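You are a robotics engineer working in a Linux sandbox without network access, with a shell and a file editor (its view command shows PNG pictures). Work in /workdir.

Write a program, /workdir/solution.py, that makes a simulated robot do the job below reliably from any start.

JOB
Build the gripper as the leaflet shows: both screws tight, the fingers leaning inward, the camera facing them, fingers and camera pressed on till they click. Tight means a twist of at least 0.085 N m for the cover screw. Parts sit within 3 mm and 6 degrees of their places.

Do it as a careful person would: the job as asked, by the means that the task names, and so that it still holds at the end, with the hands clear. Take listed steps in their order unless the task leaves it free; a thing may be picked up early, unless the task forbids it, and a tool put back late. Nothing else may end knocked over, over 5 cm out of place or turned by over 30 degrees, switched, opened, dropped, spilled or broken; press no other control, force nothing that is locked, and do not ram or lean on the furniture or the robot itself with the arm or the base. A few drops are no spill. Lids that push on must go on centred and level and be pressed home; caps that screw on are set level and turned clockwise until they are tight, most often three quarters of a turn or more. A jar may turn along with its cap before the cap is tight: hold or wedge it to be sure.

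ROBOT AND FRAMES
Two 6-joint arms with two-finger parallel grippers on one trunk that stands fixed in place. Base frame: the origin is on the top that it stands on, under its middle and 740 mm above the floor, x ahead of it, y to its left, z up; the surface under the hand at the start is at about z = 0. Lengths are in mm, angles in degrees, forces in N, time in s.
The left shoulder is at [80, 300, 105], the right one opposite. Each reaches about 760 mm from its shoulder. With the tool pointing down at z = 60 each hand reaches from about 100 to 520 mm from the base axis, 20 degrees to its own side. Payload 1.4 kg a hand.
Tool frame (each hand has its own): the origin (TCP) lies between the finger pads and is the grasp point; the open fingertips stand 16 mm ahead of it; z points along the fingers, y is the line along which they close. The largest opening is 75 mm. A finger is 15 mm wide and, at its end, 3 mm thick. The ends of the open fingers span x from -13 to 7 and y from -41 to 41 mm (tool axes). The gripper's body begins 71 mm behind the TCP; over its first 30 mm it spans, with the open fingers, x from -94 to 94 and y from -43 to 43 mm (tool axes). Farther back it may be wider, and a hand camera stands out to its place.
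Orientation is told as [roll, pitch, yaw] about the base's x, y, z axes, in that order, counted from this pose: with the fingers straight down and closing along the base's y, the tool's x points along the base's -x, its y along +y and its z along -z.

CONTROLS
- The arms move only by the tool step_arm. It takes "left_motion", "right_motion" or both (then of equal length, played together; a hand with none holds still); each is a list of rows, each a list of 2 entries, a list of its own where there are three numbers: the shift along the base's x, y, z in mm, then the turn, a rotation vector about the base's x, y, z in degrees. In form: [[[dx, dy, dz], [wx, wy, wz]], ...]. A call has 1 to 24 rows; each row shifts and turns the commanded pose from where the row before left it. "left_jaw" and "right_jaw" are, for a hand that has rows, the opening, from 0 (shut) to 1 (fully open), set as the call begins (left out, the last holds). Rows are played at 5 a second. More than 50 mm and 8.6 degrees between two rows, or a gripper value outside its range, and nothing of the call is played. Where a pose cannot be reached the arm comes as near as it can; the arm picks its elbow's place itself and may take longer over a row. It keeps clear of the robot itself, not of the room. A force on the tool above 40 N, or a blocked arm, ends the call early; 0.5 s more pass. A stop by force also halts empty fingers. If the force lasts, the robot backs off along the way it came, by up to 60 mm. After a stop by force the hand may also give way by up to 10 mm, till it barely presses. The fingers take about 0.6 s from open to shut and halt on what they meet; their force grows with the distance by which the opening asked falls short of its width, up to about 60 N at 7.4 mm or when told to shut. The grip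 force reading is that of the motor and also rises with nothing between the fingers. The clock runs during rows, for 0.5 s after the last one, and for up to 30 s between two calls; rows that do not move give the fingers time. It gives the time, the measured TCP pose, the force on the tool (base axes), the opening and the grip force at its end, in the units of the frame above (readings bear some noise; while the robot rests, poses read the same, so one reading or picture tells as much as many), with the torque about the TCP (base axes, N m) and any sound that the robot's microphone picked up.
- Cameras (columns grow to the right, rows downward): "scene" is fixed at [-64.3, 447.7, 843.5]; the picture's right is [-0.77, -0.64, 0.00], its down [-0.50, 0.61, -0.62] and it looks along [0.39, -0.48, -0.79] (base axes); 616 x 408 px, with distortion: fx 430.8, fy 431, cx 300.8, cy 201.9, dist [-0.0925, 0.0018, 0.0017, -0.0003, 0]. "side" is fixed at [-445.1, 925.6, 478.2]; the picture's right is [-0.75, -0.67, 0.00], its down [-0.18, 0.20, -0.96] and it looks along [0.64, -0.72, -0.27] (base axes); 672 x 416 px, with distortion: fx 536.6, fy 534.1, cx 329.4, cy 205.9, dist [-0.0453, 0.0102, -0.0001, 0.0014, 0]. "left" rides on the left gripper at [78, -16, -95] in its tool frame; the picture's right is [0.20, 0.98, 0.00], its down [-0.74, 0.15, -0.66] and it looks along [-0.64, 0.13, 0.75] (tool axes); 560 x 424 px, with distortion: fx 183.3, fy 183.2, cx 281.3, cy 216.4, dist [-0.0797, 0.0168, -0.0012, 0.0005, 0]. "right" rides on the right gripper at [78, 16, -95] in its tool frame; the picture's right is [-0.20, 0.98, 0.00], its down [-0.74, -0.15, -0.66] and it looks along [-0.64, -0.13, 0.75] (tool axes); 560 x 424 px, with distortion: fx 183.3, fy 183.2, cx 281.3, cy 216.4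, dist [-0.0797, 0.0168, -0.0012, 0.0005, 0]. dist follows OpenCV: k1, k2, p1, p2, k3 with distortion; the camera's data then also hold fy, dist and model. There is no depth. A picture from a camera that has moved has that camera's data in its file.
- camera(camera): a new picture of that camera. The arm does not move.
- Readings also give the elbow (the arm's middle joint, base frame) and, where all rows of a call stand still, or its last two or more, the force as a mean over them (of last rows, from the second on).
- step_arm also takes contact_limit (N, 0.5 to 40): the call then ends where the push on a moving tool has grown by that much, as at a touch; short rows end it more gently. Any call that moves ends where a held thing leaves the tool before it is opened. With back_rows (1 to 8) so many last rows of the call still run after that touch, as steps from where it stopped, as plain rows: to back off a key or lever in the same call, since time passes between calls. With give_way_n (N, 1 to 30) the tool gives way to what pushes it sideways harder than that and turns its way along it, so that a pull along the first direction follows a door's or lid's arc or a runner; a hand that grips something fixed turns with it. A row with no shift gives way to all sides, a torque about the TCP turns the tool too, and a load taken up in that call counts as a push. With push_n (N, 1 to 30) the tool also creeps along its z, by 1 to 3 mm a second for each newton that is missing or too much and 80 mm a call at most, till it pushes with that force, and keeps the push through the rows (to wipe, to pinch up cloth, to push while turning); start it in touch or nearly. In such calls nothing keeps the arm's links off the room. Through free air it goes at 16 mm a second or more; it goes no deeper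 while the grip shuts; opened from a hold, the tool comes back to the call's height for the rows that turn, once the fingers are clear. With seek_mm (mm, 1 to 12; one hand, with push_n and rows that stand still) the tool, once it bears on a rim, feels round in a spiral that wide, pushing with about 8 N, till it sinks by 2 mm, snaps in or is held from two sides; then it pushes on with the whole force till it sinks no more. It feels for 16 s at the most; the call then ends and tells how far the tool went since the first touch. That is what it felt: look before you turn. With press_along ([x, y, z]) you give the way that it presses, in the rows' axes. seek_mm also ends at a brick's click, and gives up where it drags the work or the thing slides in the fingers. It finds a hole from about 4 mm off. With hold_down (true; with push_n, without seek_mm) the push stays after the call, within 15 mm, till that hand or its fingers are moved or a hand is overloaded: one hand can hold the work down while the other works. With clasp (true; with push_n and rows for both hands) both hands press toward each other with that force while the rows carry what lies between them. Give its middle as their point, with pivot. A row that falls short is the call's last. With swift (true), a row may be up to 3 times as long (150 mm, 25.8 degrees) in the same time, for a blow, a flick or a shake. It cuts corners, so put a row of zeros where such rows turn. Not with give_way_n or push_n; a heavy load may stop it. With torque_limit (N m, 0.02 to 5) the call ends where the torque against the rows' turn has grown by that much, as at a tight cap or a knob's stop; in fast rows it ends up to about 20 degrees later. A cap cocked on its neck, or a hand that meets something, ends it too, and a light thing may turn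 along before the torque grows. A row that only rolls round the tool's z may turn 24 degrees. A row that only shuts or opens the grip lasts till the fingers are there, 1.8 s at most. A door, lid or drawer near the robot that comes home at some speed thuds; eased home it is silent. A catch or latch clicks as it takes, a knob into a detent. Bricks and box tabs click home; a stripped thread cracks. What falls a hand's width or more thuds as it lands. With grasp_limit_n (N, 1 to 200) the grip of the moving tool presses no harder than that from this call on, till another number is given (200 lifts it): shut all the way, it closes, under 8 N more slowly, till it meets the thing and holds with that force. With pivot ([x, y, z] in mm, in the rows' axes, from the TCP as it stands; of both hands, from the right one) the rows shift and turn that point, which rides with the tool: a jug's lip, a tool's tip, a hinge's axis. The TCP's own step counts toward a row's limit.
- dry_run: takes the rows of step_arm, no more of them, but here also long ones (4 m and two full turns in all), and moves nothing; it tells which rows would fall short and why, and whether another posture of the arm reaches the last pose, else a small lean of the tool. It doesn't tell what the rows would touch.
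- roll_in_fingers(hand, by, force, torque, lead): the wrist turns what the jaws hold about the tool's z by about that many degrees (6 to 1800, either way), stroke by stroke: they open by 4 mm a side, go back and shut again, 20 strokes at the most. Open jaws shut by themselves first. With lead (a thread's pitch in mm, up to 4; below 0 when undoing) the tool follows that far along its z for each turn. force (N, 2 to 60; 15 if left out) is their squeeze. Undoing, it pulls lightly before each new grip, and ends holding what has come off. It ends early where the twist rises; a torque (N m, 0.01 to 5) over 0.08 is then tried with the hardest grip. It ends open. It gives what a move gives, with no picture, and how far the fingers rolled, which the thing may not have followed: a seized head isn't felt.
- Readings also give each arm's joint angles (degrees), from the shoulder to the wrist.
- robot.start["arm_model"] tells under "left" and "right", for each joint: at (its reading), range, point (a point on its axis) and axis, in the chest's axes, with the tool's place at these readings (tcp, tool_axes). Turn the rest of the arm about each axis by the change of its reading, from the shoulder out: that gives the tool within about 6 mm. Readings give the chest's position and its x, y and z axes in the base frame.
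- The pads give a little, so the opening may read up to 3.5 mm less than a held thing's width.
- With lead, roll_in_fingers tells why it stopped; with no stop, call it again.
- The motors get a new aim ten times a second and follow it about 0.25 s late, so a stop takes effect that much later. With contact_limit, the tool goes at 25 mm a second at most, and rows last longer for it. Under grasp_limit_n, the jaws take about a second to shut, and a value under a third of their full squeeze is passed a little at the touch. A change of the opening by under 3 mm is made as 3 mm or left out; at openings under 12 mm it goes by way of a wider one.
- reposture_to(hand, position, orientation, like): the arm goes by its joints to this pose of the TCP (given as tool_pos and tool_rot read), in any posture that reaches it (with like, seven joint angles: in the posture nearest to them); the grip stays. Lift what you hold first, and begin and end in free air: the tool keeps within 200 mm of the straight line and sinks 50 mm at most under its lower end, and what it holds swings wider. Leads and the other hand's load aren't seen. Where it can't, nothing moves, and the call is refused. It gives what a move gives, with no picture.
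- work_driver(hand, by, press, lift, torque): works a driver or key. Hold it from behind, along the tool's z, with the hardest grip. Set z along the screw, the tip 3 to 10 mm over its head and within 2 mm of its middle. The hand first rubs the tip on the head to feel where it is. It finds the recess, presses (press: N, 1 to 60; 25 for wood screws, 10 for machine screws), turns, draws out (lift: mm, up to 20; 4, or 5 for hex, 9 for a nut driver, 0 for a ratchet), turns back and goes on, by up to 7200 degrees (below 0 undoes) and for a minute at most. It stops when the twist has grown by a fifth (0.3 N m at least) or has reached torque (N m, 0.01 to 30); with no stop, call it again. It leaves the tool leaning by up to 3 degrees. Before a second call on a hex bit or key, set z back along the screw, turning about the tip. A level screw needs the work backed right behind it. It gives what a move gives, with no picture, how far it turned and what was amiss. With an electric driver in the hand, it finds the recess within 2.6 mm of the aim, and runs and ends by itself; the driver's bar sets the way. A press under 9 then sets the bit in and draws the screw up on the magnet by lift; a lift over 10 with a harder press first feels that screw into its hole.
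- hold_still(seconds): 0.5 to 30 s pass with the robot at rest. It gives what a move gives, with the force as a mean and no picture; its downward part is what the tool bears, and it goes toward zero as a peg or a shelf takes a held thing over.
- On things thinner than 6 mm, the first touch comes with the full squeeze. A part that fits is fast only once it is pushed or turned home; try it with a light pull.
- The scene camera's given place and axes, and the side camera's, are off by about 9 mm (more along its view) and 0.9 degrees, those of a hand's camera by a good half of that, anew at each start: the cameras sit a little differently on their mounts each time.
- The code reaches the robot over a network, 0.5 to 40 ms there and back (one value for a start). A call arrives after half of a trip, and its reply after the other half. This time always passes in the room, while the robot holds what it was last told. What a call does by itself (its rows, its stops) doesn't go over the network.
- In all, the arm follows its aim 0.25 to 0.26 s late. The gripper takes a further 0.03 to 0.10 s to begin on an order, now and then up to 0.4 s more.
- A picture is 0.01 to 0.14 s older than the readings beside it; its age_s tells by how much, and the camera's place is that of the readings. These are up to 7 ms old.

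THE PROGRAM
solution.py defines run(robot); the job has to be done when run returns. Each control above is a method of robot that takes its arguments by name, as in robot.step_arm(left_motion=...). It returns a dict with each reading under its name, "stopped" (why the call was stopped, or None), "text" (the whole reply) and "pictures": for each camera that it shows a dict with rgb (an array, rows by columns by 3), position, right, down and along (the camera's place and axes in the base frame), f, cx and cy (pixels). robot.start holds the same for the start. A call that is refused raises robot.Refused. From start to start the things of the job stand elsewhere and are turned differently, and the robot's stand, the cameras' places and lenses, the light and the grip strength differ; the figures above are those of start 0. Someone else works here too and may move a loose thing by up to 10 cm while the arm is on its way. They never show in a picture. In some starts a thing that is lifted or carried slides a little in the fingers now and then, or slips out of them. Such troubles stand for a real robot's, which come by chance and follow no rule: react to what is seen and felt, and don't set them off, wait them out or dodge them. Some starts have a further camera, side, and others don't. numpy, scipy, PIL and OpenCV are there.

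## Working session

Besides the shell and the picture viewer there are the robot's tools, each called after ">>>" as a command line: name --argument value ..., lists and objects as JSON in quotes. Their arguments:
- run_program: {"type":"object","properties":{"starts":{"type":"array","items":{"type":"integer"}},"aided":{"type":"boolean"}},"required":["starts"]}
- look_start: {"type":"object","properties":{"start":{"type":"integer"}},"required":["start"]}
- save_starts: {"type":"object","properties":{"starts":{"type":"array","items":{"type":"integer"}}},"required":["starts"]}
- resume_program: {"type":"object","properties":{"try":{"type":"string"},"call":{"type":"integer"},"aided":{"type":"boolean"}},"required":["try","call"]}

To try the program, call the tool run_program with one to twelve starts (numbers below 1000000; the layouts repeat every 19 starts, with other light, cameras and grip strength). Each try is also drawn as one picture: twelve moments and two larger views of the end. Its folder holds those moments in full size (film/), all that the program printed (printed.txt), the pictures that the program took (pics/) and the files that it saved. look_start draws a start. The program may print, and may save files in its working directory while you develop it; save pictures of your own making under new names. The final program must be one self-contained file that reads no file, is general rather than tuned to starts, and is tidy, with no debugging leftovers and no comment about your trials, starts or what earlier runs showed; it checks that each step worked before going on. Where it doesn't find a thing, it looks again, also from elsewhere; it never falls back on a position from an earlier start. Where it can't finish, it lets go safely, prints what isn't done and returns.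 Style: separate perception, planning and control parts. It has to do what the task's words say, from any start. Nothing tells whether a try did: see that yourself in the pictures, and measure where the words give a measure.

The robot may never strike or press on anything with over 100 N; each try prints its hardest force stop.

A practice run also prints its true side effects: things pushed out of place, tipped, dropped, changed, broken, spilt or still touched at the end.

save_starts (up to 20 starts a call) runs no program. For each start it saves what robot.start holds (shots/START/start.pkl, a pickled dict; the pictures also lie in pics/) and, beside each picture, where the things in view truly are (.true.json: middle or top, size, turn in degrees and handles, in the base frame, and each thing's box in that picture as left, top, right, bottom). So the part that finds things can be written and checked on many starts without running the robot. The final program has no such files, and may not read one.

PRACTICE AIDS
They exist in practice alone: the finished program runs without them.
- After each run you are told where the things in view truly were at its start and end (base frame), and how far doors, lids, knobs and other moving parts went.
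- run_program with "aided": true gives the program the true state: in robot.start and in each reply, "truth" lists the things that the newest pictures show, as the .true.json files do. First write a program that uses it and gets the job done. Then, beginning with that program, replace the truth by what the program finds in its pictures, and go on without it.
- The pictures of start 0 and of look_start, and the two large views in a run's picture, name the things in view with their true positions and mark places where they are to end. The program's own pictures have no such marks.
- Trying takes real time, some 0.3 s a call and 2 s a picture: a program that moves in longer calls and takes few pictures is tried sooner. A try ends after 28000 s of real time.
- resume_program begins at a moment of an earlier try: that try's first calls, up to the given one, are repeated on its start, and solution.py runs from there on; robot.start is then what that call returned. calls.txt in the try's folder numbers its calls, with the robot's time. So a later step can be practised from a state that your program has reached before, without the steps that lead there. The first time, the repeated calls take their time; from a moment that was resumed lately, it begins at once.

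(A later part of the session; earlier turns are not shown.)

```bash
cd /workdir; cat src/e_vision.py src/g_scene.py
```

```text
# ----------------------------------------------------------------------------
# Perception: pictures, and shapes laid over them
# ----------------------------------------------------------------------------

def ramp(value, zero, one):
    return np.clip((value - zero) / (one - zero), 0, 1)


def sample(image, pixels):
    flat = pixels.reshape(-1, 2).astype(np.float32)
    rows = np.pad(flat, ((0, -len(flat) % 1000 or 1000), (0, 0))).reshape(-1, 1000, 2)
    values = cv2.remap(image, rows, None, cv2.INTER_LINEAR, borderMode=cv2.BORDER_REPLICATE)
    return values.reshape((-1,) + image.shape[2:])[:len(flat)].reshape(pixels.shape[:-1] + image.shape[2:])


class Picture:
    """One picture of a hand camera, with the postures and openings that go with it."""

    def __init__(self, data, hand, postures, openings):
        self.hand, self.postures, self.openings = hand, postures, openings
        self.rgb = data["rgb"].astype(np.float32)
        self.size = np.array(self.rgb.shape[1::-1])
        self.focal, self.centre = np.array([data["f"], data["fy"]]), np.array([data["cx"], data["cy"]])
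        self.distortion = data["dist"]
        self.eye = None
        self.view = None
        self._maps = {}

    def project(self, points):
        depth = np.maximum(points[..., 2], 1e-3)
        x, y = np.clip(points[..., 0] / depth, -3, 3), np.clip(points[..., 1] / depth, -3, 3)
        k1, k2, p1, p2, k3 = self.distortion
        r2 = x * x + y * y
        gain = 1 + r2 * (k1 + r2 * (k2 + r2 * k3))
        return self.centre + self.focal * np.stack([x * gain + 2 * p1 * x * y + p2 * (r2 + 2 * x * x),
                                                    y * gain + 2 * p2 * x * y + p1 * (r2 + 2 * y * y)], -1)

    def shows(self, points, border=4):
        pixels = self.project(points)
        return (points[..., 2] > 15) & ((pixels > border) & (pixels < self.size - 1 - border)).all(-1)

    def colour(self, colour):
        """How much each pixel looks like that colour; the hand's own body tells what grey is."""
        if colour not in self._maps:
            smooth = cv2.GaussianBlur(self.rgb, (0, 0), 0.7)
            logs = np.log(smooth + 10)
            height, width = logs.shape[:2]
            body = slice(int(0.91 * height), height - 3), slice(int(0.42 * width), int(0.58 * width))
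            red, blue = (c - np.median(c[body]) for c in (logs[..., 0] - logs[..., 1], logs[..., 2] - logs[..., 1]))
            warmth, tint = 1.96 * red - 3.11 * blue, np.abs(0.85 * red + 0.53 * blue)
            wood = ramp(warmth, 0.45, 0.7) * ramp(warmth, 1.9, 1.6) * ramp(tint, 0.1, 0.06)
            level = smooth[..., 1] / np.median(smooth[..., 1][wood > 0.5] if wood.max() > 0.5 else 140)
            wood *= ramp(level, 0.25, 0.35)
            grey = (1 - wood) * ramp(warmth, 1.2, 0.9) * ramp(warmth, -1.0, -0.6) * ramp(tint, 0.22, 0.14)
            maps = {WOOD: wood, DARK: grey * ramp(level, 0.95, 0.7), PALE: grey * ramp(level, 0.35, 0.55),
                    BLUE: ramp(blue, 0.15, 0.3) * ramp(red, -0.05, -0.15),
                    TEAL: ramp(red, -0.15, -0.35) * ramp(blue + 0.2 * red, 0.15, 0.05),
                    GOLD: ramp(blue, -0.36, -0.5) * ramp(red + 0.3 * blue, 0.25, 0.15),
                    ORANGE: ramp(red, 0.3, 0.45) * ramp(blue, -0.2, -0.32) * ramp(red + 0.3 * blue, 0.15, 0.25),
                    RED: ramp(red, 0.3, 0.5) * ramp(blue, -0.32, -0.2)}
            plain = ramp(np.hypot(red, blue), 0.4, 0.3)
            maps[BLACK] = plain * ramp(level + 0.25 * wood, 0.75, 0.5)
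            maps[DARK] = np.maximum(maps[DARK], plain * ramp(level, 0.4, 0.3))
            self._maps.update({name: value.astype(np.float32) for name, value in maps.items()})
        return self._maps[colour]

    def slopes(self):
        """The squared colour gradients xx, xy and yy."""
        if "slopes" not in self._maps:
            smooth = cv2.GaussianBlur(self.rgb, (0, 0), 0.9)
            gx, gy = cv2.Sobel(smooth, -1, 1, 0) / 8, cv2.Sobel(smooth, -1, 0, 1) / 8
            self._maps["slopes"] = np.dstack([(gx * gx).sum(2), (gx * gy).sum(2), (gy * gy).sum(2)])
        return self._maps["slopes"]

    def own_hand(self):
        """The jaws and the palm, each with its pose as this camera sees it."""
        half = self.openings[self.hand] / 2
        return [(jaw, self.eye @ shift([0, side * half, 0])) for side, jaw in JAWS.items()] + [(PALM, self.eye)]

    def clear(self):
        """Where the hand does not stand in the way."""
        if "clear" not in self._maps:
            covered = np.zeros(self.rgb.shape[:2], np.uint8)
            steps = np.linspace(0, 1, 6)[:, None, None, None]
            for shape, pose in self.own_hand():
                corners = apply(pose, shape.corners)
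                rims = corners + steps * (np.roll(corners, -1, axis=1) - corners)
                for rim in self.project(rims).transpose(1, 2, 0, 3).reshape(len(corners), -1, 2):
                    cv2.fillPoly(covered, [np.clip(rim, -4000, 4000).astype(np.int32)], 1)
            self._maps["clear"] = 1 - cv2.dilate(covered, np.ones((7, 7))).astype(np.float32)
        return self._maps["clear"]


class Outline:
    """The edges of a shape that a picture should show, the shape being posed in the camera's axes."""

    def __init__(self, picture, shape, pose, others=(), most=None):
        self.picture, self.shape = picture, shape
        eye = inv(pose)[:3, 3]
        toward = eye - shape.point
        first, second = (toward * shape.first).sum(1) > 0, (toward * shape.second).sum(1) > 0
        k = np.flatnonzero((first != second) | (first & shape.crease))
        stride = 1 if most is None else len(k) // most + 1
        k = k[::stride]
        k = k[picture.shows(apply(pose, shape.point[k]))]
        k = k[~shape.hides(eye, shape.point[k])]
        self.possible = max(len(k), 1)
        for other, its_pose in others:
            k = k[~other.hides(inv(its_pose)[:3, 3], apply(inv(its_pose) @ pose, shape.point[k]), spare=1.2)]
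        self.index, self.rim = k, (first != second)[k]
        self.point, self.paint = shape.point[k], shape.paint[k]
        self.outward = (shape.first + shape.second)[k]
        self.share = stride * shape.length[k] * np.where(shape.soft[k] & ~self.rim, 0.15, 1)
        self.place(pose)

    def place(self, pose):
        self.pose = pose
        self.pixel = self.picture.project(apply(pose, self.point))
        along = self.flow(self.shape.tangent[self.index])
        self.normal = unit(along[:, ::-1] * [-1, 1])
        self.normal *= np.where((self.flow(self.outward) * self.normal).sum(1) < 0, -1, 1)[:, None]
        self.weight = norm(along, axis=1) * self.share

    def flow(self, motion):
        """Pixels moved for a motion of the points, given in the shape's axes."""
        return (self.picture.project(apply(self.pose, self.point + 0.05 * motion)) - self.pixel) / 0.05

    def gradient(self):
        """How a small motion of the shape moves each edge across itself."""
        by_shift = np.stack([(self.flow(axis) * self.normal).sum(1) for axis in np.eye(3)], 1)
        return np.c_[by_shift, np.radians(np.cross(self.point, by_shift))]

    def bias(self):
        """The covariance of what blur and shading may feign: a small shape's distance and tilt above all."""
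        middle = np.average(self.point, 0, self.weight)
        extent = np.average(((self.pixel - np.average(self.pixel, 0, self.weight)) ** 2).sum(1), 0, self.weight) + 10
        ray = middle - inv(self.pose)[:3, 3]
        along = np.outer(ray, ray)
        bias = np.zeros((6, 6))
        bias[:3, :3] = along * (20 / extent) ** 2 + np.eye(3) * (ray @ ray) * (0.15 / self.picture.focal[0]) ** 2
        bias[3:, 3:] = (np.eye(3) - along / (ray @ ray)) * (500 / extent) ** 2 + np.eye(3) * 50 / extent
        return adjoint(shift(middle)) @ bias @ adjoint(shift(middle)).T

    def edge_score(self, moved=0.0):
        xx, xy, yy = np.moveaxis(sample(self.picture.slopes(), self.pixel + moved), -1, 0)
        nx, ny = self.normal.T
        across = np.maximum(xx * nx * nx + 2 * xy * nx * ny + yy * ny * ny, 0)
        across, lengthwise = np.sqrt(across), np.sqrt(np.maximum(xx + yy - across, 0))
        return ((across - lengthwise) / (across + lengthwise + 8)) @ self.weight / (self.weight.sum() + 5)

    def colour_score(self, moved=0.0, gap=1.5, contrast=1.0):
        """The mean of the right colour just inside the rim, less that just outside."""
        total = 0.0
        for paint in np.unique(self.paint[self.rim]):
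            k = self.rim & (self.paint == paint)
            pixels, colour = (self.pixel + moved)[..., k, :], self.picture.colour(paint)
            inside, outside = (sample(colour, pixels + side * gap * self.normal[k]) for side in (-1, 1))
            total = total + (inside - contrast * outside) @ self.weight[k]
        return total / (self.weight[self.rim].sum() + 5)

    def find_edges(self, reach):
        """Distance in pixels to the likeliest edge near each point, and its sharpness."""
        steps = np.arange(-reach - 1, reach + 1.01, 0.5)
        line = self.pixel[:, None] + steps[:, None] * self.normal[:, None]
        beside = 0.7 * (self.normal[:, ::-1] * [1, -1])[:, None]
        profile = sum(cv2.remap(self.picture.rgb, (line + k * beside).astype(np.float32), None, cv2.INTER_CUBIC,
                                borderMode=cv2.BORDER_REPLICATE) for k in (-1, 0, 1)) / 3
        slope = norm(profile[:, 2:] - profile[:, :-2], axis=2) / np.sqrt(3)
        before, middle, after = slope[:, :-2], slope[:, 1:-1], slope[:, 2:]
        steps = steps[2:-2]
        merit = ((middle >= before) & (middle > after)) * np.sqrt(middle) * np.exp(-(steps / reach) ** 2)
        best = np.arange(len(merit)), merit.argmax(1)
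        a, b, c = before[best], middle[best], after[best]
        offset = steps[best[1]] + 0.25 * (a - c) / np.minimum(a - 2 * b + c, -1e-6)
        return np.clip(offset, -reach, reach), (merit[best] > 0) * b * b / (b * b + 36)


@dataclass
class Fit:
    """A shape fitted to a picture: its pose, what the edges tell about it, and how well they agree."""
    pose: np.ndarray
    information: np.ndarray
    pull: np.ndarray
    agreement: float
    score: float
    length: float
    bare: float


EDGE_WEIGHT = 3.0


def best_shift(outline, reach):
    """The pose, moved across the view by up to reach pixels, that suits the picture best."""
    pose = outline.pose
    centre = apply(pose, outline.point).mean(0)
    first = unit(np.cross(EY, centre))
    ways = np.array([first, np.cross(unit(centre), first)]) @ pose[:3, :3]
    flows = np.array([outline.flow(way) for way in ways])
    scale = norm(flows, axis=2).mean(1)
    steps = np.linspace(-reach, reach, 2 * int(min(reach, 14)) + 1)
    grid = np.stack(np.meshgrid(steps, steps), -1).reshape(-1, 2)
    moved = np.tensordot(grid / scale, flows, 1)
    score = outline.edge_score(moved) + 0.5 * outline.colour_score(moved) - 0.04 * (grid ** 2).sum(1) / reach ** 2
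    return pose @ shift(grid[score.argmax()] / scale @ ways)


def fit_shape(picture, shape, expected, doubt, others=(), start=None):
    """Lays a shape on the edges of a picture; doubt is the covariance of its expected pose."""
    pose = expected if start is None else start
    outline = Outline(picture, shape, pose, others, most=250)
    if outline.weight.sum() < 15:
        return None
    slope = outline.gradient()
    reach = 3 * np.sqrt(np.percentile(((slope @ doubt) * slope).sum(1), 75))
    if reach > 2:
        pose = best_shift(outline, min(reach, 28))
    stiffness = np.linalg.inv(doubt + 1e-6 * np.eye(6))
    reaches = [5, 4, 3] * int(reach > 6) + [3, 2.5] * int(reach > 2) + [2, 2, 1.5, 1.5]
    for turn, reach in enumerate(reaches):
        if turn % 3 == 0:
            outline = Outline(picture, shape, pose, others)
            if outline.weight.sum() < 15:
                return None
        outline.place(pose)
        offset, sharpness = outline.find_edges(reach)
        slope, step, away = outline.gradient(), np.zeros(6), as_step(inv(expected) @ pose)
        for _ in range(4):
            miss = offset - slope @ step
            weight = EDGE_WEIGHT * outline.weight * sharpness / (1 + (miss / (0.3 * reach)) ** 2) ** 2
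            information = (slope * weight[:, None]).T @ slope
            step = np.linalg.solve(information + stiffness, slope.T @ (weight * offset) - stiffness @ away)
        pose = pose @ nudge(step)
    miss = offset - slope @ step
    outline.place(pose)
    length = outline.weight.sum()
    agreement = (outline.weight * ramp(sharpness, 0.05, 0.3) * ramp(np.abs(miss), 0.8, 0.4)).sum() / length
    score = outline.edge_score() + 0.5 * outline.colour_score()
    trust = np.linalg.inv(np.eye(6) * (1 + weight.sum() / 600) + information @ outline.bias())
    return Fit(pose, trust @ information, trust @ slope.T @ (weight * miss), agreement, score, length,
               len(outline.index) / outline.possible)


# ----------------------------------------------------------------------------
# Perception: finding and following the things on the table
# ----------------------------------------------------------------------------

CELL = 3.0
TABLE = np.stack(np.meshgrid(np.arange(-150, 720, CELL), np.arange(-620, 620, CELL), indexing="ij"), -1)


def on_table(picture, height):
    """The pixels of the table's cells at that height, and how well the picture shows each."""
    points = apply(picture.view, np.dstack([TABLE, np.full(TABLE.shape[:2], height)])).astype(np.float32)
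    pixels, distance = picture.project(points).astype(np.float32), norm(points, axis=2)
    steepness = (inv(picture.view)[2, 3] - height) / distance
    weight = cv2.remap(picture.clear(), pixels, None, cv2.INTER_NEAREST) * (points[..., 2] > 30)
    return pixels, weight * ramp(steepness, 0.25, 0.6) * np.minimum(1, (280 / distance) ** 2)


def colour_share(pictures, colour, height):
    """For each cell of the table, the share of the views that see that colour there."""
    votes, total = 0, 0.05
    for picture in pictures:
        pixels, weight = on_table(picture, height)
        found, wood = (cv2.remap(picture.colour(c), pixels, None, cv2.INTER_LINEAR) for c in (colour, WOOD))
        votes = votes + weight * found
        total = total + weight * (0.2 + 0.8 * np.minimum(found + wood, 1))
    return (votes / total).astype(np.float32)


def blurred(cells, radius):
    return cv2.GaussianBlur(cells, (0, 0), max(radius / CELL, 0.5))


def turns_of(kind, step):
    return np.arange(0, kind.period, step) if kind.period else [0.0]


class Scene:
    """What is known of the table, and the ways of learning more from pictures."""

    def __init__(self, start):
        self.belief = Belief(start)
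        self.pictures = []

    def all(self, kind):
        return [thing for thing in self.belief.things if thing.kind is kind]

    def occluders(self, picture, but=None):
        found = picture.own_hand()
        for thing in self.belief.things:
            if thing is not but:
                found.append((thing.kind.shape, self.belief.seen(thing, picture)[0]))
        return found

    def see_own_hand(self, picture):
        """Learns how the camera sits on the hand from the fingers that it shows."""
        predict = partial(self.belief.seen_hand, picture.hand)
        expected, slope = predict()
        jaws = Shape.joined([(jaw, shift([0, side * picture.openings[picture.hand] / 2, 0]))
                             for side, jaw in JAWS.items()]).finish(1.5)
        doubt = slope @ self.belief.cov @ slope.T
        starts = [shift([0, 0, depth * np.sqrt(doubt[0, 0] / 25)]) @ expected for depth in (0, -8, 8)]
        fits = [fit_shape(picture, jaws, expected, doubt, [(PALM, start)], start) for start in starts]
        fit = max(filter(None, fits), key=lambda fit: fit.agreement, default=None)
        if fit and fit.agreement > 0.6:
            self.belief.absorb(predict, fit.pose, fit.information, fit.pull)
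        self.belief.aim(picture)
        return fit

    def follow(self, thing, picture, start=None):
        """Takes in what a picture tells of a thing, if it shows it about where it should be."""
        self.belief.moved(picture.hand, picture.postures[picture.hand])
        self.belief.aim(picture)
        predict = partial(self.belief.seen, thing, picture)
        expected, slope = predict()
        fit = fit_shape(picture, thing.kind.shape, expected, slope @ self.belief.cov @ slope.T,
                        self.occluders(picture, thing), start)
        if not fit or fit.agreement < 0.65 or fit.score < 0.2 or fit.bare < 0.3:
            return None
        if self.belief.surprise(predict, fit.pose, fit.information) > 6:
            return None
        self.belief.absorb(predict, fit.pose, fit.information, fit.pull)
        self.belief.aim(picture)
        return fit

    def seeds(self, kind, pictures, floor):
        """Places on the table that have this kind's colour and about its size."""
        size = kind.shape.high - kind.shape.low
        radius = np.sqrt(size[0] * size[1]) / 2
        share = colour_share(pictures, kind.colour, min(0.6 * size[2], 15) if radius < 25 else 4)
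        merit = blurred(share, 0.55 * radius) - blurred(share, 1.2 * radius + 6)
        merit *= ramp(blurred(floor, radius + 10), 0.1, 0.3)
        peaks = (merit == cv2.dilate(merit, np.ones((7, 7)))) & (merit > 0.07)
        return TABLE[peaks][np.argsort(-merit[peaks])]

    def views_of(self, point, colour, pictures, count=3):
        """The pictures that show that colour at that point best, from different sides."""
        choices = []
        for picture in pictures:
            seen = apply(picture.view, point)
            pixel = picture.project(seen)
            if picture.shows(seen, 12):
                around = pixel + np.mgrid[-4:5, -4:5].reshape(2, -1).T
                shown = sample(picture.clear(), around).mean() * min(1, 0.1 + 8 * sample(picture.colour(colour), around).mean())
                toward = unit(inv(picture.view)[:3, 3] - point)
                choices.append([shown * ramp(toward[2], 0.2, 0.5) / norm(seen), toward, picture])
        chosen = []
        while len(chosen) < count and choices:
            merit, toward, picture = choices.pop(int(np.argmax([choice[0] for choice in choices])))
            if merit < 1 / 900:
                break
            chosen.append(picture)
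            for choice in choices:
                choice[0] *= 0.6 + 0.4 * ramp(norm(choice[1] - toward), 0, 0.6)
        return chosen

    def guesses(self, kind, poses, reach, views, others):
        """Each of the poses slid over the table to where it suits the views best, the best first."""
        step = max(1.2, reach / 8)
        steps = np.arange(-int(reach / step), int(reach / step) + 1) * step
        grid = np.stack(np.meshgrid(steps, steps, indexing="ij"), -1)
        found = []
        for pose in poses:
            total = 0
            for picture in views:
                outline = Outline(picture, kind.shape, picture.view @ pose, others[picture], most=120)
                moved = np.tensordot(grid, [outline.flow(pose[k, :3]) for k in (0, 1)], 1)
                gap = max(1.3, step * picture.focal[0] / norm(outline.pose[:3, 3]))
                score = outline.colour_score(moved, gap) + (outline.edge_score(moved) if step < 2 else 0)
                total = total + (score + cv2.dilate(score, np.ones((3, 3)))) / 2
            best = np.unravel_index(total.argmax(), total.shape)
            found.append((total[best] / len(views), shift([*grid[best], 0]) @ pose))
        return sorted(found, key=lambda guess: -guess[0])

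    def mark_score(self, kind, pose, picture):
        eye, total = inv(pose)[:3, 3], 0.0
        for place, normal, colour in kind.marks:
            if unit(eye - place) @ normal > 0.2:
                total += sample(picture.colour(colour), picture.project(apply(pose, [place])))[0] - 0.15
        return 0.3 * total / max(len(kind.marks), 1)

    def judge(self, kind, pose, views, others, doubt):
        """Fits a guess in each view; gives its merit and the mean of the fitted poses."""
        fits = [(picture, fit_shape(picture, kind.shape, picture.view @ pose, doubt, others[picture])) for picture in views]
        fits = [(picture, fit) for picture, fit in fits if fit]
        if not fits:
            return 0.0, pose
        merits = np.array([fit.agreement * fit.score + self.mark_score(kind, fit.pose, picture) for picture, fit in fits])
        weights = np.array([fit.bare for _, fit in fits])
        steps = [as_step(inv(picture.view @ pose) @ fit.pose) for picture, fit in fits]
        step = np.average(steps, 0, np.maximum(merits * weights, 1e-3) ** 2)
        up = pose[2, :3]
        step = np.r_[step[:3] - up * (step[:3] @ up), up * (step[3:] @ up)]
        return merits @ weights / (weights.sum() + 0.3), pose @ nudge(step)

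    def identify(self, kind, place, pictures, height=0.0, but=None):
        """The likeliest pose of such a thing standing near that place, and its merit."""
        shape, large = kind.shape, kind.shape.radius > 60
        views = self.views_of(np.array([*place, height + min(shape.middle[2], 14)]), kind.colour, pictures)
        if not views:
            return 0.0, None
        others = {picture: self.occluders(picture, but) for picture in views}
        poses = [upright(*place, height, turn) @ shift(-shape.middle * [1, 1, 0])
                 for turn in turns_of(kind, 7.5 if large or kind is PINION else 15)]
        guesses = self.guesses(kind, poses, 30 if large else 4 + 0.25 * shape.radius, views, others)
        doubt = spread(6, 6, 5, 1.2, 1.2, 4) if large else spread(1.5, 1.5, 1.5, 0.5, 0.5, 6)
        chosen = []
        for score, pose in guesses:
            if len(chosen) < 3 and score > max(0.08, 0.7 * guesses[0][0]) and all(
                    abs(wrap(yaw_of(pose) - yaw_of(other), kind.period)) > 20 for other in chosen):
                chosen.append(pose)
        return max((self.judge(kind, pose, views, others, doubt) for pose in chosen),
                   key=lambda result: result[0], default=(0.0, None))

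    def locate_housing(self):
        """Finds the housing in each hand's pictures, which also tells how each arm errs."""
        for hand in HANDS:
            pictures = [picture for picture in self.pictures if picture.hand == hand]
            seeds = self.seeds(HOUSING, pictures, colour_share(pictures, WOOD, 0))[:3]
            merit, pose = max((self.identify(HOUSING, seed, pictures) for seed in seeds),
                              key=lambda result: result[0], default=(0, None))
            if merit < 0.3:
                return False
            housing = (self.all(HOUSING) or [self.belief.add(HOUSING, pose, spread(20, 20, 0.05, 0.02, 0.02, 5))])[0]
            starts = [(picture, picture.view @ pose) for picture in self.views_of(pose[:3, 3] + 30 * EZ, PALE, pictures)]
            fits = [fit_shape(picture, HOUSING.shape, start, spread(8, 8, 8, 2, 2, 3), picture.own_hand())
                    for picture, start in starts]
            ranked = sorted((-fit.agreement, k) for k, fit in enumerate(fits) if fit)
            if not any(self.follow(housing, starts[k][0], fits[k].pose) for _, k in ranked):
                return False
            for picture in sorted(pictures, key=lambda picture: norm(apply(picture.view, pose[:3, 3]))):
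                self.follow(housing, picture)
        for picture in self.pictures:
            self.belief.aim(picture)
        return True

    def boxes(self, but=None):
        return Boxes([(thing.pose, *corners) for thing in self.belief.things
                      if not thing.hand and thing is not but for corners in thing.kind.boxes])

    def taken(self, point, margin=3, but=None):
        """Whether a point lies in a known thing on the table."""
        return self.boxes(but).gap(np.array([[*point, margin]]))[0] < 0

    def ground(self, place):
        """The height of what a thing would stand on there."""
        x, y, _ = apply(inv(self.all(HOUSING)[0].pose), [*place, 0])
        return 8.0 if abs(x) < 80 and abs(y - 9) < 61 else 0.0

    def search(self, kind, pictures):
        """Adds the things of this kind that the pictures show and that are not yet known."""
        floor = colour_share(pictures, WOOD, 0)
        if kind is SCREW:
            floor[norm(TABLE - self.all(HOUSING)[0].pose[:2, 3], axis=2) < 100] = 1
        seeds = [seed for seed in self.seeds(kind, pictures, floor) if not self.taken([*seed, self.ground(seed) + 3])]
        found = [self.identify(kind, seed, pictures, self.ground(seed)) for seed in seeds[:5 + kind.count]]
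        self.debug = [(round(m, 2), None if p is None else p[:2, 3].round().tolist()) for m, p in found]
        for merit, pose in sorted(found, key=lambda result: -result[0]):
            if merit > 0.2 and len(self.all(kind)) < kind.count and not self.taken(apply(pose, kind.boxes[0].mean(0)), 0):
                thing = self.belief.add(kind, pose, spread(3, 3, 0.1, 0.1, 0.1, 5))
                for picture in self.views_of(apply(pose, kind.boxes[0].mean(0)), kind.colour, pictures, 4):
                    self.follow(thing, picture)

    def find_post(self, pictures):
        """The post stands in the holder, on the side of the key with the red handle."""
        def redness(pose):
            top = apply(pose, [62, 0, 100])
            views = self.views_of(top, RED, pictures)
            return sum(sample(view.colour(RED), view.project(apply(view.view, [top])))[0] for view in views)

        holder = self.all(HOLDER)[0].pose
        holder = max((holder, holder @ upright(0, 0, 0, 180)), key=redness)
        self.belief.add(KEY, holder @ shift([62, 0, 4]), spread(2, 2, 1, 1, 1, 5))
        post = self.belief.add(POST, holder @ shift([15, 0, 4.3]), spread(2, 2, 0.3, 0.5, 0.5, 2))
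        for picture in self.views_of(apply(post.pose, [0, 0, 60]), PALE, pictures):
            self.follow(post, picture)
```

```bash
cd /workdir; cat src/h_clutter.py src/i_plan.py dev/harness.py
```

```text
class Clutter:
    """Whatever else stands about: the space through which no picture has shown the table."""
    STEP, TOP = 10.0, 340.0
    CORNER = np.array([-250.0, -750.0, 0.0])
    SIZE = (110, 151, 50)

    def __init__(self, scene):
        cells = self.CORNER + self.STEP * np.stack(np.indices(self.SIZE), -1)
        ground = cells[:, :, 0]
        beside = scene.boxes().gap(np.dstack([ground, np.full(ground.shape[:2], 30)])) < 0
        low = cells[:, :, :25].astype(np.float32)
        free = sum(self.seen_through(scene, picture, low, beside) for picture in scene.pictures) > 0.5
        height = np.where(free.any(2), self.STEP * free.argmax(2), self.TOP)
        for chain in scene.belief.chains.values():
            swept = norm(ground - chain.foot, axis=2) < 380
            height[swept] = np.minimum(height[swept], 130)
        height = ndimage.grey_opening(height, 2)
        height = np.minimum(height, self.leaning(scene, ground, height))
        self.height = np.where(ground[..., 0] > 350, ndimage.grey_closing(height, (1, 11)), height)
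        self.distance = self.STEP * ndimage.distance_transform_edt(cells[..., 2] >= self.height[..., None])

    @staticmethod
    def seen_through(scene, picture, cells, beside):
        """Which cells the picture shows against the table; beside known things, against those too."""
        known = np.zeros(picture.rgb.shape[:2], np.uint8)
        for thing in scene.belief.things:
            for low, high in thing.kind.boxes:
                corners = apply(picture.view @ thing.pose, list(itertools.product(*zip(low - 3, high + 3))))
                if corners[:, 2].min() > 20:
                    cv2.fillConvexPoly(known, cv2.convexHull(picture.project(corners).astype(np.int32)), 1)
        masks = np.dstack([picture.colour(WOOD), np.maximum(picture.colour(WOOD), cv2.dilate(known, np.ones((3, 3))))])
        masks = cv2.erode((cv2.blur(masks * picture.clear()[..., None], (3, 3)) > 0.5).astype(np.uint8), np.ones((3, 3)))
        points = apply(picture.view, cells)
        seen = sample(masks, picture.project(points))
        downward = inv(picture.view)[2, 3] - cells[..., 2] > 0.2 * norm(points, axis=-1)
        return np.where(beside[..., None], seen[..., 1], seen[..., 0]) * picture.shows(points) * downward

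    def leaning(self, scene, ground, height):
        """How high the leaflet can be, as it leans away from the robot; what is not pale may be upright."""
        pale = sample(colour_share(scene.pictures, PALE, 10), (ground[..., 1::-1] - TABLE[0, 0, ::-1]) / CELL)
        pale = ndimage.uniform_filter(pale, (3, 7))
        limit = np.full(height.shape, self.TOP)
        for row in range(1, len(limit) - 2):
            foot = (height[row - 1] < 20) & (pale[row + 2] > 0.5) & (ground[row, :, 0] > 350)
            limit[row] = np.where(foot, 2 * self.STEP, np.minimum(limit[row - 1] + 1.9 * self.STEP, self.TOP))
        return ndimage.maximum_filter(limit * (height >= 20), (1, 3))

    def gap(self, balls):
        places = (balls[..., :3].reshape(-1, 3) - self.CORNER) / self.STEP
        distance = ndimage.map_coordinates(self.distance, places.T, order=1, mode="nearest")
        return distance.reshape(balls.shape[:-1]) - balls[..., 3] - self.STEP


@dataclass
class Grip:
    """A way to take a standing part: the tool's heading on it, its width there, and the band that the pads cover."""
    yaw: float
    width: float
    low: float
    bite: float
    flat: bool = True

    def pose(self, pitch):
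        """The tool's pose in the part's axes."""
        depths = np.linspace(15.5, -11, 54)
        rear = np.interp(-depths, -JAW_PROFILE[:, 0], JAW_PROFILE[:, 1])
        pad = np.array([[x, 0, z] for z, back in zip(depths, rear) for x in np.arange(JAW_FRONT, back, -0.5)])
        axes = tool_axes(self.yaw, pitch)
        pad = pad @ axes.T
        lowest = pad[:, 2].min()
        middle = pad[pad[:, 2] < lowest + self.bite].mean(0)
        return frame(axes, [-middle[0], -middle[1], self.low - lowest])


def across(low, bite, y=None, x=None):
    """The grips that close along a part's y or x, given its width that way."""
    return [Grip(yaw, width, low, bite) for yaw, width in ((0, y), (180, y), (90, x), (-90, x)) if width]


def around(low, bite, width):
    return [Grip(yaw, width, low, bite, False) for yaw in range(15, 360, 30)]


PITCHES = (-20, -10, 0, 10, 20, 30, 38)
GRIPS = {MOTOR: across(16, 11, 24.2, 40), PINION: around(1.6, 7.4, 27.4), RACK: across(13, 13, 12, 10),
         COVER: around(6, 9, 21.9), SCREW: around(12.8, 5, 9.9), FINGER: across(4, 14, 22.1),
         TIP: across(7, 14, 18, 14), POST: across(48, 18, 8, 14), CAMERA: across(12, 20, x=42)}


@dataclass(eq=False)
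class Hold:
    """Which hand takes a part, and the tool's pose in the part's axes."""
    hand: str
    grip: Grip
    pose: np.ndarray
    liking: float


def holds_of(kind):
    pitches, best = ((0,), 0) if kind is SCREW else (PITCHES, 12)
    poses = [(grip, pitch, grip.pose(pitch)) for grip in GRIPS[kind] for pitch in pitches]
    return [Hold(hand, grip, pose, 1 - abs(pitch - best) / 80) for hand in HANDS for grip, pitch, pose in poses]


HOLDS = {kind: holds_of(kind) for kind in GRIPS}


class Room:
    """All that one arm must keep clear of just now."""

    def __init__(self, scene, clutter, hand, postures, ignore=(), extra=()):
        belief, other = scene.belief, HANDS[hand == "left"]
        self.arm, self.clutter, self.lens = belief.arm(hand), clutter, belief.mounts[hand][:3, 3]
        standing = [(thing.kind, thing.pose) for thing in belief.things if not thing.hand and thing not in ignore]
        boxes = [(pose, *corners) for kind, pose in standing + list(extra) for corners in kind.boxes]
        boxes += [(np.eye(4), *box(3000, 3000, -200, 0)), (np.eye(4), *box(130, 90, 0, 700, (-25, 0))),
                  (belief.arm(other).pose(postures[other]), [-105, -65, -230], [110, 65, 25])]
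        self.boxes = Boxes(boxes)
        self.load = [part_balls(thing.kind, thing.pose) for thing in belief.things if thing.hand == hand]

    def gap(self, postures, opening, loaded=False):
        """For each posture, how far the arm keeps from everything."""
        tools, points, _ = self.arm.links(postures)
        hand = carried(tools, np.vstack([hand_balls(opening, self.lens)] + self.load * loaded))
        forearm = np.stack([points[:, 2] + (points[:, 3] - points[:, 2]) * t for t in (0.4, 0.6, 0.8, 1)] + [points[:, 4]], 1)
        balls = np.concatenate([hand, np.pad(forearm, ((0, 0), (0, 0), (0, 1)), constant_values=48)], 1)
        gap = self.boxes.gap(balls).min(1)
        if self.clutter:
            gap = np.minimum(gap, self.clutter.gap(balls).min(1) + 5)
        foot = np.broadcast_to(self.arm.foot, points[:, 1].shape)
        return np.minimum.reduce([gap, gap_to_segment(hand, foot, points[:, 1]).min(1) - 42,
                                  gap_to_segment(hand, points[:, 1], points[:, 2]).min(1) - 38])

    def free(self, a, b, opening, margin):
        """Whether the way between two postures is clear; near its ends it may be as tight as they are."""
        postures = np.linspace(a, b, int(np.abs(a - b).max() / 1.5) + 2)
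        gap = self.gap(postures, opening, True)
        places = self.arm.links(postures)[0][:, :3, 3]
        needed = [gap[k] - 1 + 0.15 * norm(places - places[k], axis=1) for k in (0, -1)]
        return (gap > np.minimum(margin, np.minimum(*needed))).all()

    def lowest(self, posture):
        balls = carried(self.arm.links(posture)[0], np.vstack([JAW_BALLS] + self.load))
        return (balls[..., 2] - balls[..., 3]).min()

    def raised(self, posture, by):
        """A posture that holds the hand higher, or as nearly so as the joints allow."""
        goal, room = self.arm.solve(shift([0, 0, by]) @ self.arm.pose(posture), posture)
        if room[0] > 2:
            return goal[0]
        return np.clip(posture - np.array([0, 0.12, 0.07, 0, 0, 0]) * by, self.arm.low + 2, self.arm.high - 2)

    def path(self, start, goal, opening):
        """Postures that lead from start to goal, or None."""
        heights = sorted(itertools.product((0, 25, 60, 100, 150), repeat=2), key=sum)
        near = np.abs(goal - start).max() < 12
        for margin, floor in ((22, 0 if near else 70), (10, 0)):
            sides = []
            for end in (start, goal):
                tops = {by: self.raised(end, by) if by else end for by in (0, 25, 60, 100, 150)}
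                sides.append({by: top for by, top in tops.items() if self.lowest(top) > floor and (
                    not by or self.gap(top, opening, True)[0] > margin and self.free(end, top, opening, margin))})
            ways = [(sides[0][a], sides[1][b]) for a, b in heights if a in sides[0] and b in sides[1]]
            for first, last in ways:
                if self.free(first, last, opening, margin):
                    return [first, last, goal]
            for (first, last), lifted in itertools.product(ways[::-1][:3], (HIGH, HIGHER, FAR)):
                over = [np.r_[end[0], lifted, end[5]] for end in (first, last)]
                way = [first, *over, last]
                if self.gap(over, opening, True).min() > margin and all(
                        self.free(a, b, opening, margin) for a, b in zip(way, way[1:])):
                    return way + [goal]
        return None


HIGHER, HIGH, FAR = [-7.7, 98.2, 81.5, 90], [7.9, 82.6, 79.5, 90], [16.9, 69.6, 75.5, 90]
PARKED = np.array([-15, *HIGHER, 0])
SURVEY = np.array([[turn, *bends, twist] for bends, turn, twist in (
    (HIGH, 5, 0), (FAR, 20, -85), (FAR, 25, 100), (HIGH, 50, 50), (HIGH, 50, -40), (HIGHER, 35, 112),
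    (HIGHER, 30, 0), (HIGHER, -10, -100), (HIGHER, -10, 60), (HIGHER, -30, 0))])


class Planner:
    """Chooses holds and ways for carrying a part from where it stands to where it is wanted."""
    SPARE = 9.0

    def __init__(self, scene, postures):
        self.scene, self.postures, self.clutter = scene, postures, None

    def room(self, hand, ignore=(), extra=()):
        return Room(self.scene, self.clutter, hand, self.postures, ignore, extra)

    def merits(self, thing, pose, rise):
        """For each hold, how well it can take or leave the thing at that pose; below zero it cannot."""
        holds = HOLDS[thing.kind]
        merits = np.full(len(holds), -1.0)
        for hand, width in {(hold.hand, hold.grip.width) for hold in holds}:
            room = self.room(hand, [thing], [(thing.kind, pose)])
            rows = np.array([k for k, hold in enumerate(holds) if (hold.hand, hold.grip.width) == (hand, width)])
            tools = [shift([0, 0, up]) @ pose @ holds[k].pose for k in rows for up in (0, 8, rise / 2, rise)]
            postures, spare = room.arm.solve(tools)
            spare = spare.reshape(-1, 4).min(1)
            good = spare > 2.5
            if good.any():
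                gap = room.gap(postures.reshape(-1, 4, 6)[good].reshape(-1, 6), width + self.SPARE).reshape(-1, 4).min(1)
                merits[rows[good]] = np.where(gap > 0, np.minimum(0.3 + gap / 3, 1) * np.minimum(0.2 + spare[good] / 12, 1), -1)
        return merits

    def choose(self, things, places, rise):
        """The best of the ways to take one of the things straight to one of the places."""
        holds = HOLDS[things[0].kind]
        liking = np.array([hold.liking for hold in holds])
        taking = [self.merits(thing, thing.pose, approach(thing.kind)) for thing in things]
        leaving = [self.merits(things[0], place, rise) for place in places]
        merits = np.minimum(np.array(taking)[:, None], leaving) * liking
        which, where, how = np.unravel_index(merits.argmax(), merits.shape)
        return merits.max(), things[which], where, holds[how]


def approach(kind):
    """From how far above its hold a part is first looked at."""
    return max(kind.shape.high[2] - GRIPS[kind][0].low + 12, 30)
"dev harness: exec'd after the src files"
import pickle,time,os,json,sys
np.set_printoptions(suppress=True,linewidth=170,precision=2)
class Spy:
    "counts calls, keeps truth"
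    def __init__(s,robot,n=0): s._r=robot; s.n=n; s.start=robot.start; s.Refused=robot.Refused; s.truth=None
    def __getattr__(s,k):
        f=getattr(s._r,k)
        def g(**a):
            r=f(**a); s.n+=1
            if r.get('truth'): s.truth=r['truth']
            return r
        return g
def _shared():
    S={k:v for k,v in globals().items() if isinstance(v,(Kind,type)) and k[0].isalpha() and getattr(v,'__module__',None)==Kind.__module__}
    return S
class _P(pickle.Pickler):
    def persistent_id(s,o):
        if isinstance(o,Spy): return 'robot'
        if isinstance(o,(Kind,type)):
            for k,v in s.sh.items():
                if v is o: return k
    def reducer_override(s,o):
        if isinstance(o,Picture):
            d=dict(o.__dict__); d['rgb']=d['rgb'].astype(np.uint8); d['_maps']={}
            return object.__new__,(Picture,),d
        return NotImplemented
class _U(pickle.Unpickler):
    def persistent_load(s,k): return s.robot if k=='robot' else globals()[k]
def _set(self,d): self.__dict__.update(d); self.rgb=self.rgb.astype(np.float32)
Picture.__setstate__=_set
def save(o,name):
    with open(name,'wb') as f: p=_P(f); p.sh=_shared(); p.dump(o)
def load(name,robot=None):
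    with open(name,'rb') as f: u=_U(f); u.robot=robot; return u.load()
def checkpoint(b,name):
    n=b.rig.robot.n; save((n,b),f'ck_{name}.pkl'); print(f'== {name}: call {n}, t={b.rig.reading["time_s"]}')
def resume(robot,path):
    spy=Spy(robot); spy.n,b=load(path,spy); return b
def overlay(b,picture,things,centre=None,half=45,size=450,draw=True):
    "zoomed crop with believed outlines"
    B=b.belief; B.aim(picture)
    c=apply(B.seen(things[0],picture)[0],things[0].kind.shape.middle) if centre is None else apply(picture.view,centre)
    uv=picture.project(c); r=half*picture.focal[0]/c[2]; k=size/(2*r)
    M=np.array([[k,0,size/2-k*uv[0]],[0,k,size/2-k*uv[1]]])
    im=cv2.warpAffine((255*(picture.rgb/255)**.7).astype(np.uint8),M,(size,size),flags=cv2.INTER_CUBIC)
    for i,t in enumerate(things if draw else []):
        o=Outline(picture,t.kind.shape,B.seen(t,picture)[0],b.scene.occluders(picture,t))
        for p in o.pixel@M[:,:2].T+M[:,2]: cv2.circle(im,tuple(np.round(p*8).astype(int)),6,[(255,0,0),(0,255,0),(255,255,0),(255,0,255)][i%4],-1,cv2.LINE_AA,3)
    return im
def sheet(ims,cols,out='/tmp/a.png'):
    h=max(i.shape[0] for i in ims); w=max(i.shape[1] for i in ims); W=np.zeros((-(-len(ims)//cols)*h,cols*w,3),np.uint8)
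    for k,i in enumerate(ims): W[k//cols*h:k//cols*h+i.shape[0],k%cols*w:k%cols*w+i.shape[1]]=i
    cv2.imwrite(out,W[...,::-1])
def sd(b,thing,other):
    p,s=b.belief.relative(thing,other,b.rig.postures); return np.sqrt(np.diag(s@b.belief.cov@s.T))
def _f(x):
    if isinstance(x,(float,np.floating)): return f'{x:.2f}'
    if isinstance(x,np.ndarray): return '['+' '.join(_f(v) for v in x)+']'
    if isinstance(x,(list,tuple)): return '('+','.join(_f(v) for v in x)+')'
    return str(x)
def log(*a): print(*map(_f,a),flush=True)
SNAPS=[]
def snap(b,things,half=None):
    SNAPS.append(overlay(b,b.last_picture,things,half=half or things[0].kind.shape.radius+15,size=330))
    k=(len(SNAPS)-1)//12; sheet(SNAPS[12*k:],4,f'ov{k}.png')
def truly(b,kind):
    H=upright(*b.scene.all(HOUSING)[0].pose[:2,3],0,yaw_of(b.scene.all(HOUSING)[0].pose))
    log('truth',[(as_step(inv(H)@true_pose(kind,t))[[0,1,2,5]],{k:v for k,v in t.items() if k not in('name','centre','yaw','size','foot_top_z','box')}) for t in b.rig.robot.truth or [] if t['name']==TRUE_NAME[kind.name]])
```

```bash
cd /workdir; cat runs/015_start0/printed.txt | cut -c1-260; ls runs/015_start0 start0 start0/pics shots/0 shots/0/pics; ls /tmp/*.png
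```

```text
motor 0.81 left Grip(yaw=90, width=40, low=16, bite=11, flat=True) 0.97 0
before [-0.19 0.04 -0.67 0.01 0.14 0.22] 49.00
opening 39.10 60.10 [-0.05 0.04 -0.67 0.01 0.14 0.22]
after [-0.12 0.38 -0.28 0.17 0.10 0.25] (0.68,0.74) 39.10
seen (0.92,0.75) [0.73 -0.62 38.56 0.02 -0.12 -0.27]
seen (0.93,0.79) [0.10 0.04 30.38 0.24 0.18 0.02] [0.18 0.54 0.51 0.40 0.19 0.21]
tried (0,0) [0.63 0.50 20.84 0.23 -0.12 0.07] [0.04 -0.65 0.08]
down [0.82 0.60 11.84 0.13 -0.01 0.09] [-0.68 0.39 2.47] ()
relaxed [0.82 0.60 11.84 0.13 -0.01 0.09] [-0.68 0.39 2.47]
left (0.95,0.85) [-0.02 -0.01 -0.41 0.11 -0.05 -0.05] ()
truth (([-0.41 -0.02 24.00 1.06],{'tilt': 0}))
== motor: call 72, t=139.1
pinion 0.86 left Grip(yaw=195, width=27.4, low=1.6, bite=7.4, flat=False) 0.97 270
before [0.69 -0.35 0.10 0.11 -0.05 0.06] 36.10
opening 25.80 59.70 [0.55 0.16 0.10 0.11 -0.05 0.06]
after [0.34 0.11 0.30 0.12 -0.11 0.19] (0.71,0.46) 25.80
seen (0.91,None,0.75) [1.40 3.10 22.10 -0.27 0.27 -0.60]
seen (0.91,None,0.77) [-0.95 -1.63 12.27 -0.30 0.02 0.33] [0.58 0.32 0.68 0.46 0.67 0.84]
tried (0,0) [-0.17 -0.09 3.89 0.32 -0.04 0.03] [0.27 -0.32 0.10]
down [-0.23 -0.37 -0.51 0.32 -0.04 0.13] [0.49 -0.36 0.42] ()
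push 4.00 [-0.26 -0.69 -0.97 -0.03 -0.23 0.10] [-0.50 0.96 2.04] ()
push 8.00 [0.09 -0.51 -1.47 -0.06 -0.13 0.10] [-0.67 0.77 6.12] ()
relaxed [-0.59 -1.16 -0.37 0.04 -0.11 0.18] [-2.00 0.80 -1.20]
left (0.93,0.76) [0.12 -0.27 -0.42 0.10 0.07 0.06] ()
truth (([-1.38 -0.08 52.00 -179.93],{'tilt': 0}))
== pinion: call 95, t=171.2
slide 1 0.97 left Grip(yaw=0, width=12, low=13, bite=13, flat=True) 0.97 0
before [-0.34 0.50 0.52 0.10 0.08 -0.03] 20.90
opening 11.00 60.20 [-0.34 0.03 0.52 0.10 0.08 -0.03]
after [-0.23 0.12 0.51 0.14 -0.19 -0.11] (0.97,0.72) 11.00
seen (0.92,0.92) [1.49 -1.33 20.86 -0.19 -0.01 -0.36]
seen (0.91,0.83) [-0.83 1.15 13.13 -0.15 0.11 0.15] [0.32 0.17 0.37 0.19 0.31 0.16]
tried (0,0) [0.08 -0.16 3.82 -0.15 0.12 0.15] [0.86 -0.90 0.27]
down [0.59 0.28 0.58 0.04 -0.09 -0.01] [1.57 -1.43 2.34] ()
push 4.00 [0.74 0.00 -0.11 0.05 0.02 -0.01] [1.25 -0.67 3.56] ()
push 8.00 [0.60 -0.14 -1.01 -0.05 -0.08 0.07] [-0.06 0.91 7.27] ()
relaxed [0.64 0.15 0.28 0.15 0.02 0.11] [-0.50 0.50 -0.50]
left (0.92,0.78) [0.01 0.29 0.15 -0.31 -0.17 -0.01] ()
truth (([35.65 0.71 52.00 0.07],{'tilt': 0}),([-107.25 103.91 0.00 78.07],{'tilt': 0}))
== slide1: call 123, t=207.7
slide 2 0.97 left Grip(yaw=-90, width=10, low=13, bite=13, flat=True) 0.97 0
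before [0.67 0.40 -0.77 -0.08 0.08 0.08] 19.80
opening 8.70 60.10 [-0.03 0.40 -0.77 -0.08 0.08 0.08]
after [-0.02 0.65 -0.89 0.02 0.06 0.04] (0.73,0.66) 8.70
seen (0.93,0.78) [1.13 -0.04 20.79 -0.09 -0.10 0.29]
seen (0.93,0.80) [0.28 0.30 13.46 0.13 0.10 -0.08] [0.16 0.41 0.39 0.37 0.17 0.19]
tried (0,0) [-0.47 -0.25 4.02 -0.07 0.20 -0.01] [0.10 0.22 0.39]
down [-0.62 -1.15 -0.77 0.03 0.10 0.01] [0.05 0.04 1.57] ()
push 4.00 [-0.88 -0.82 -1.19 -0.07 0.20 -0.11] [-0.14 -0.14 3.44] ()
push 8.00 [-0.46 -0.83 -1.47 -0.07 0.01 -0.07] [-0.80 0.64 6.53] ()
relaxed [-0.68 -0.91 -0.48 -0.07 0.21 -0.11] [0.00 0.10 0.10]
left (0.94,0.72) [-0.31 -0.07 0.60 -0.22 -0.11 -0.15] ()
truth (([35.66 0.66 52.00 0.08],{'tilt': 0}),([-36.34 0.12 52.00 -179.92],{'tilt': 0}))
== slide2: call 148, t=239.4
cover 0.97 left Grip(yaw=75, width=21.9, low=6, bite=9, flat=False) 0.97 0
before [0.40 0.13 0.16 0.04 -0.15 -0.12] 30.80
opening 20.50 60.20 [0.08 0.21 0.16 0.04 -0.15 -0.12]
after [0.01 0.23 0.37 0.22 -0.14 -0.12] (0.88,0.75) 20.50
seen (0.95,0.91) [-3.12 0.56 26.70 -0.20 0.41 -0.17]
seen (0.94,0.89) [-0.24 -0.46 21.07 0.11 0.07 -0.02] [0.16 0.27 0.32 0.15 0.12 0.13]
tried (0,0) [1.09 0.35 13.64 0.13 -0.25 0.03] [-0.02 -0.11 -0.23]
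down [2.20 0.80 4.03 0.13 -0.24 -0.07] [1.24 -1.06 3.24] ()
push 4.00 [1.73 0.89 3.86 -0.13 -0.07 0.05] [-1.79 1.71 0.92] ()
push 8.00 [1.19 0.77 2.88 -0.20 0.05 0.07] [0.41 -0.62 6.52] ()
relaxed [1.93 1.37 4.46 -0.14 -0.07 0.05] [-1.10 0.70 -1.60]
left (0.96,0.84) [1.15 0.32 4.72 0.10 -0.22 0.09] ()
truth (([1.67 0.91 67.00 0.08],{'tilt': 0}))
== cover: call 173, t=274.0
runs/015_start0:
calls.txt
ck_cover.pkl
ck_motor.pkl
ck_pinion.pkl
ck_slide1.pkl
ck_slide2.pkl
film
film.png
ov0.png
pics
printed.txt
solution.py

shots/0:
pics
start.pkl

shots/0/pics:
000_left.json
000_left.png
000_left.true.json
000_right.json
000_right.png
000_right.true.json
000_scene.json
000_scene.png
000_scene.true.json
000_side.json
000_side.png
000_side.true.json

start0:
pics

start0/pics:
000_left.json
000_left.png
000_right.json
000_right.png
000_scene.json
000_scene.png
000_side.json
000_side.png
/tmp/a.png
/tmp/b.png
/tmp/c.png
/tmp/m0.png
/tmp/m1.png
/tmp/m2.png
```

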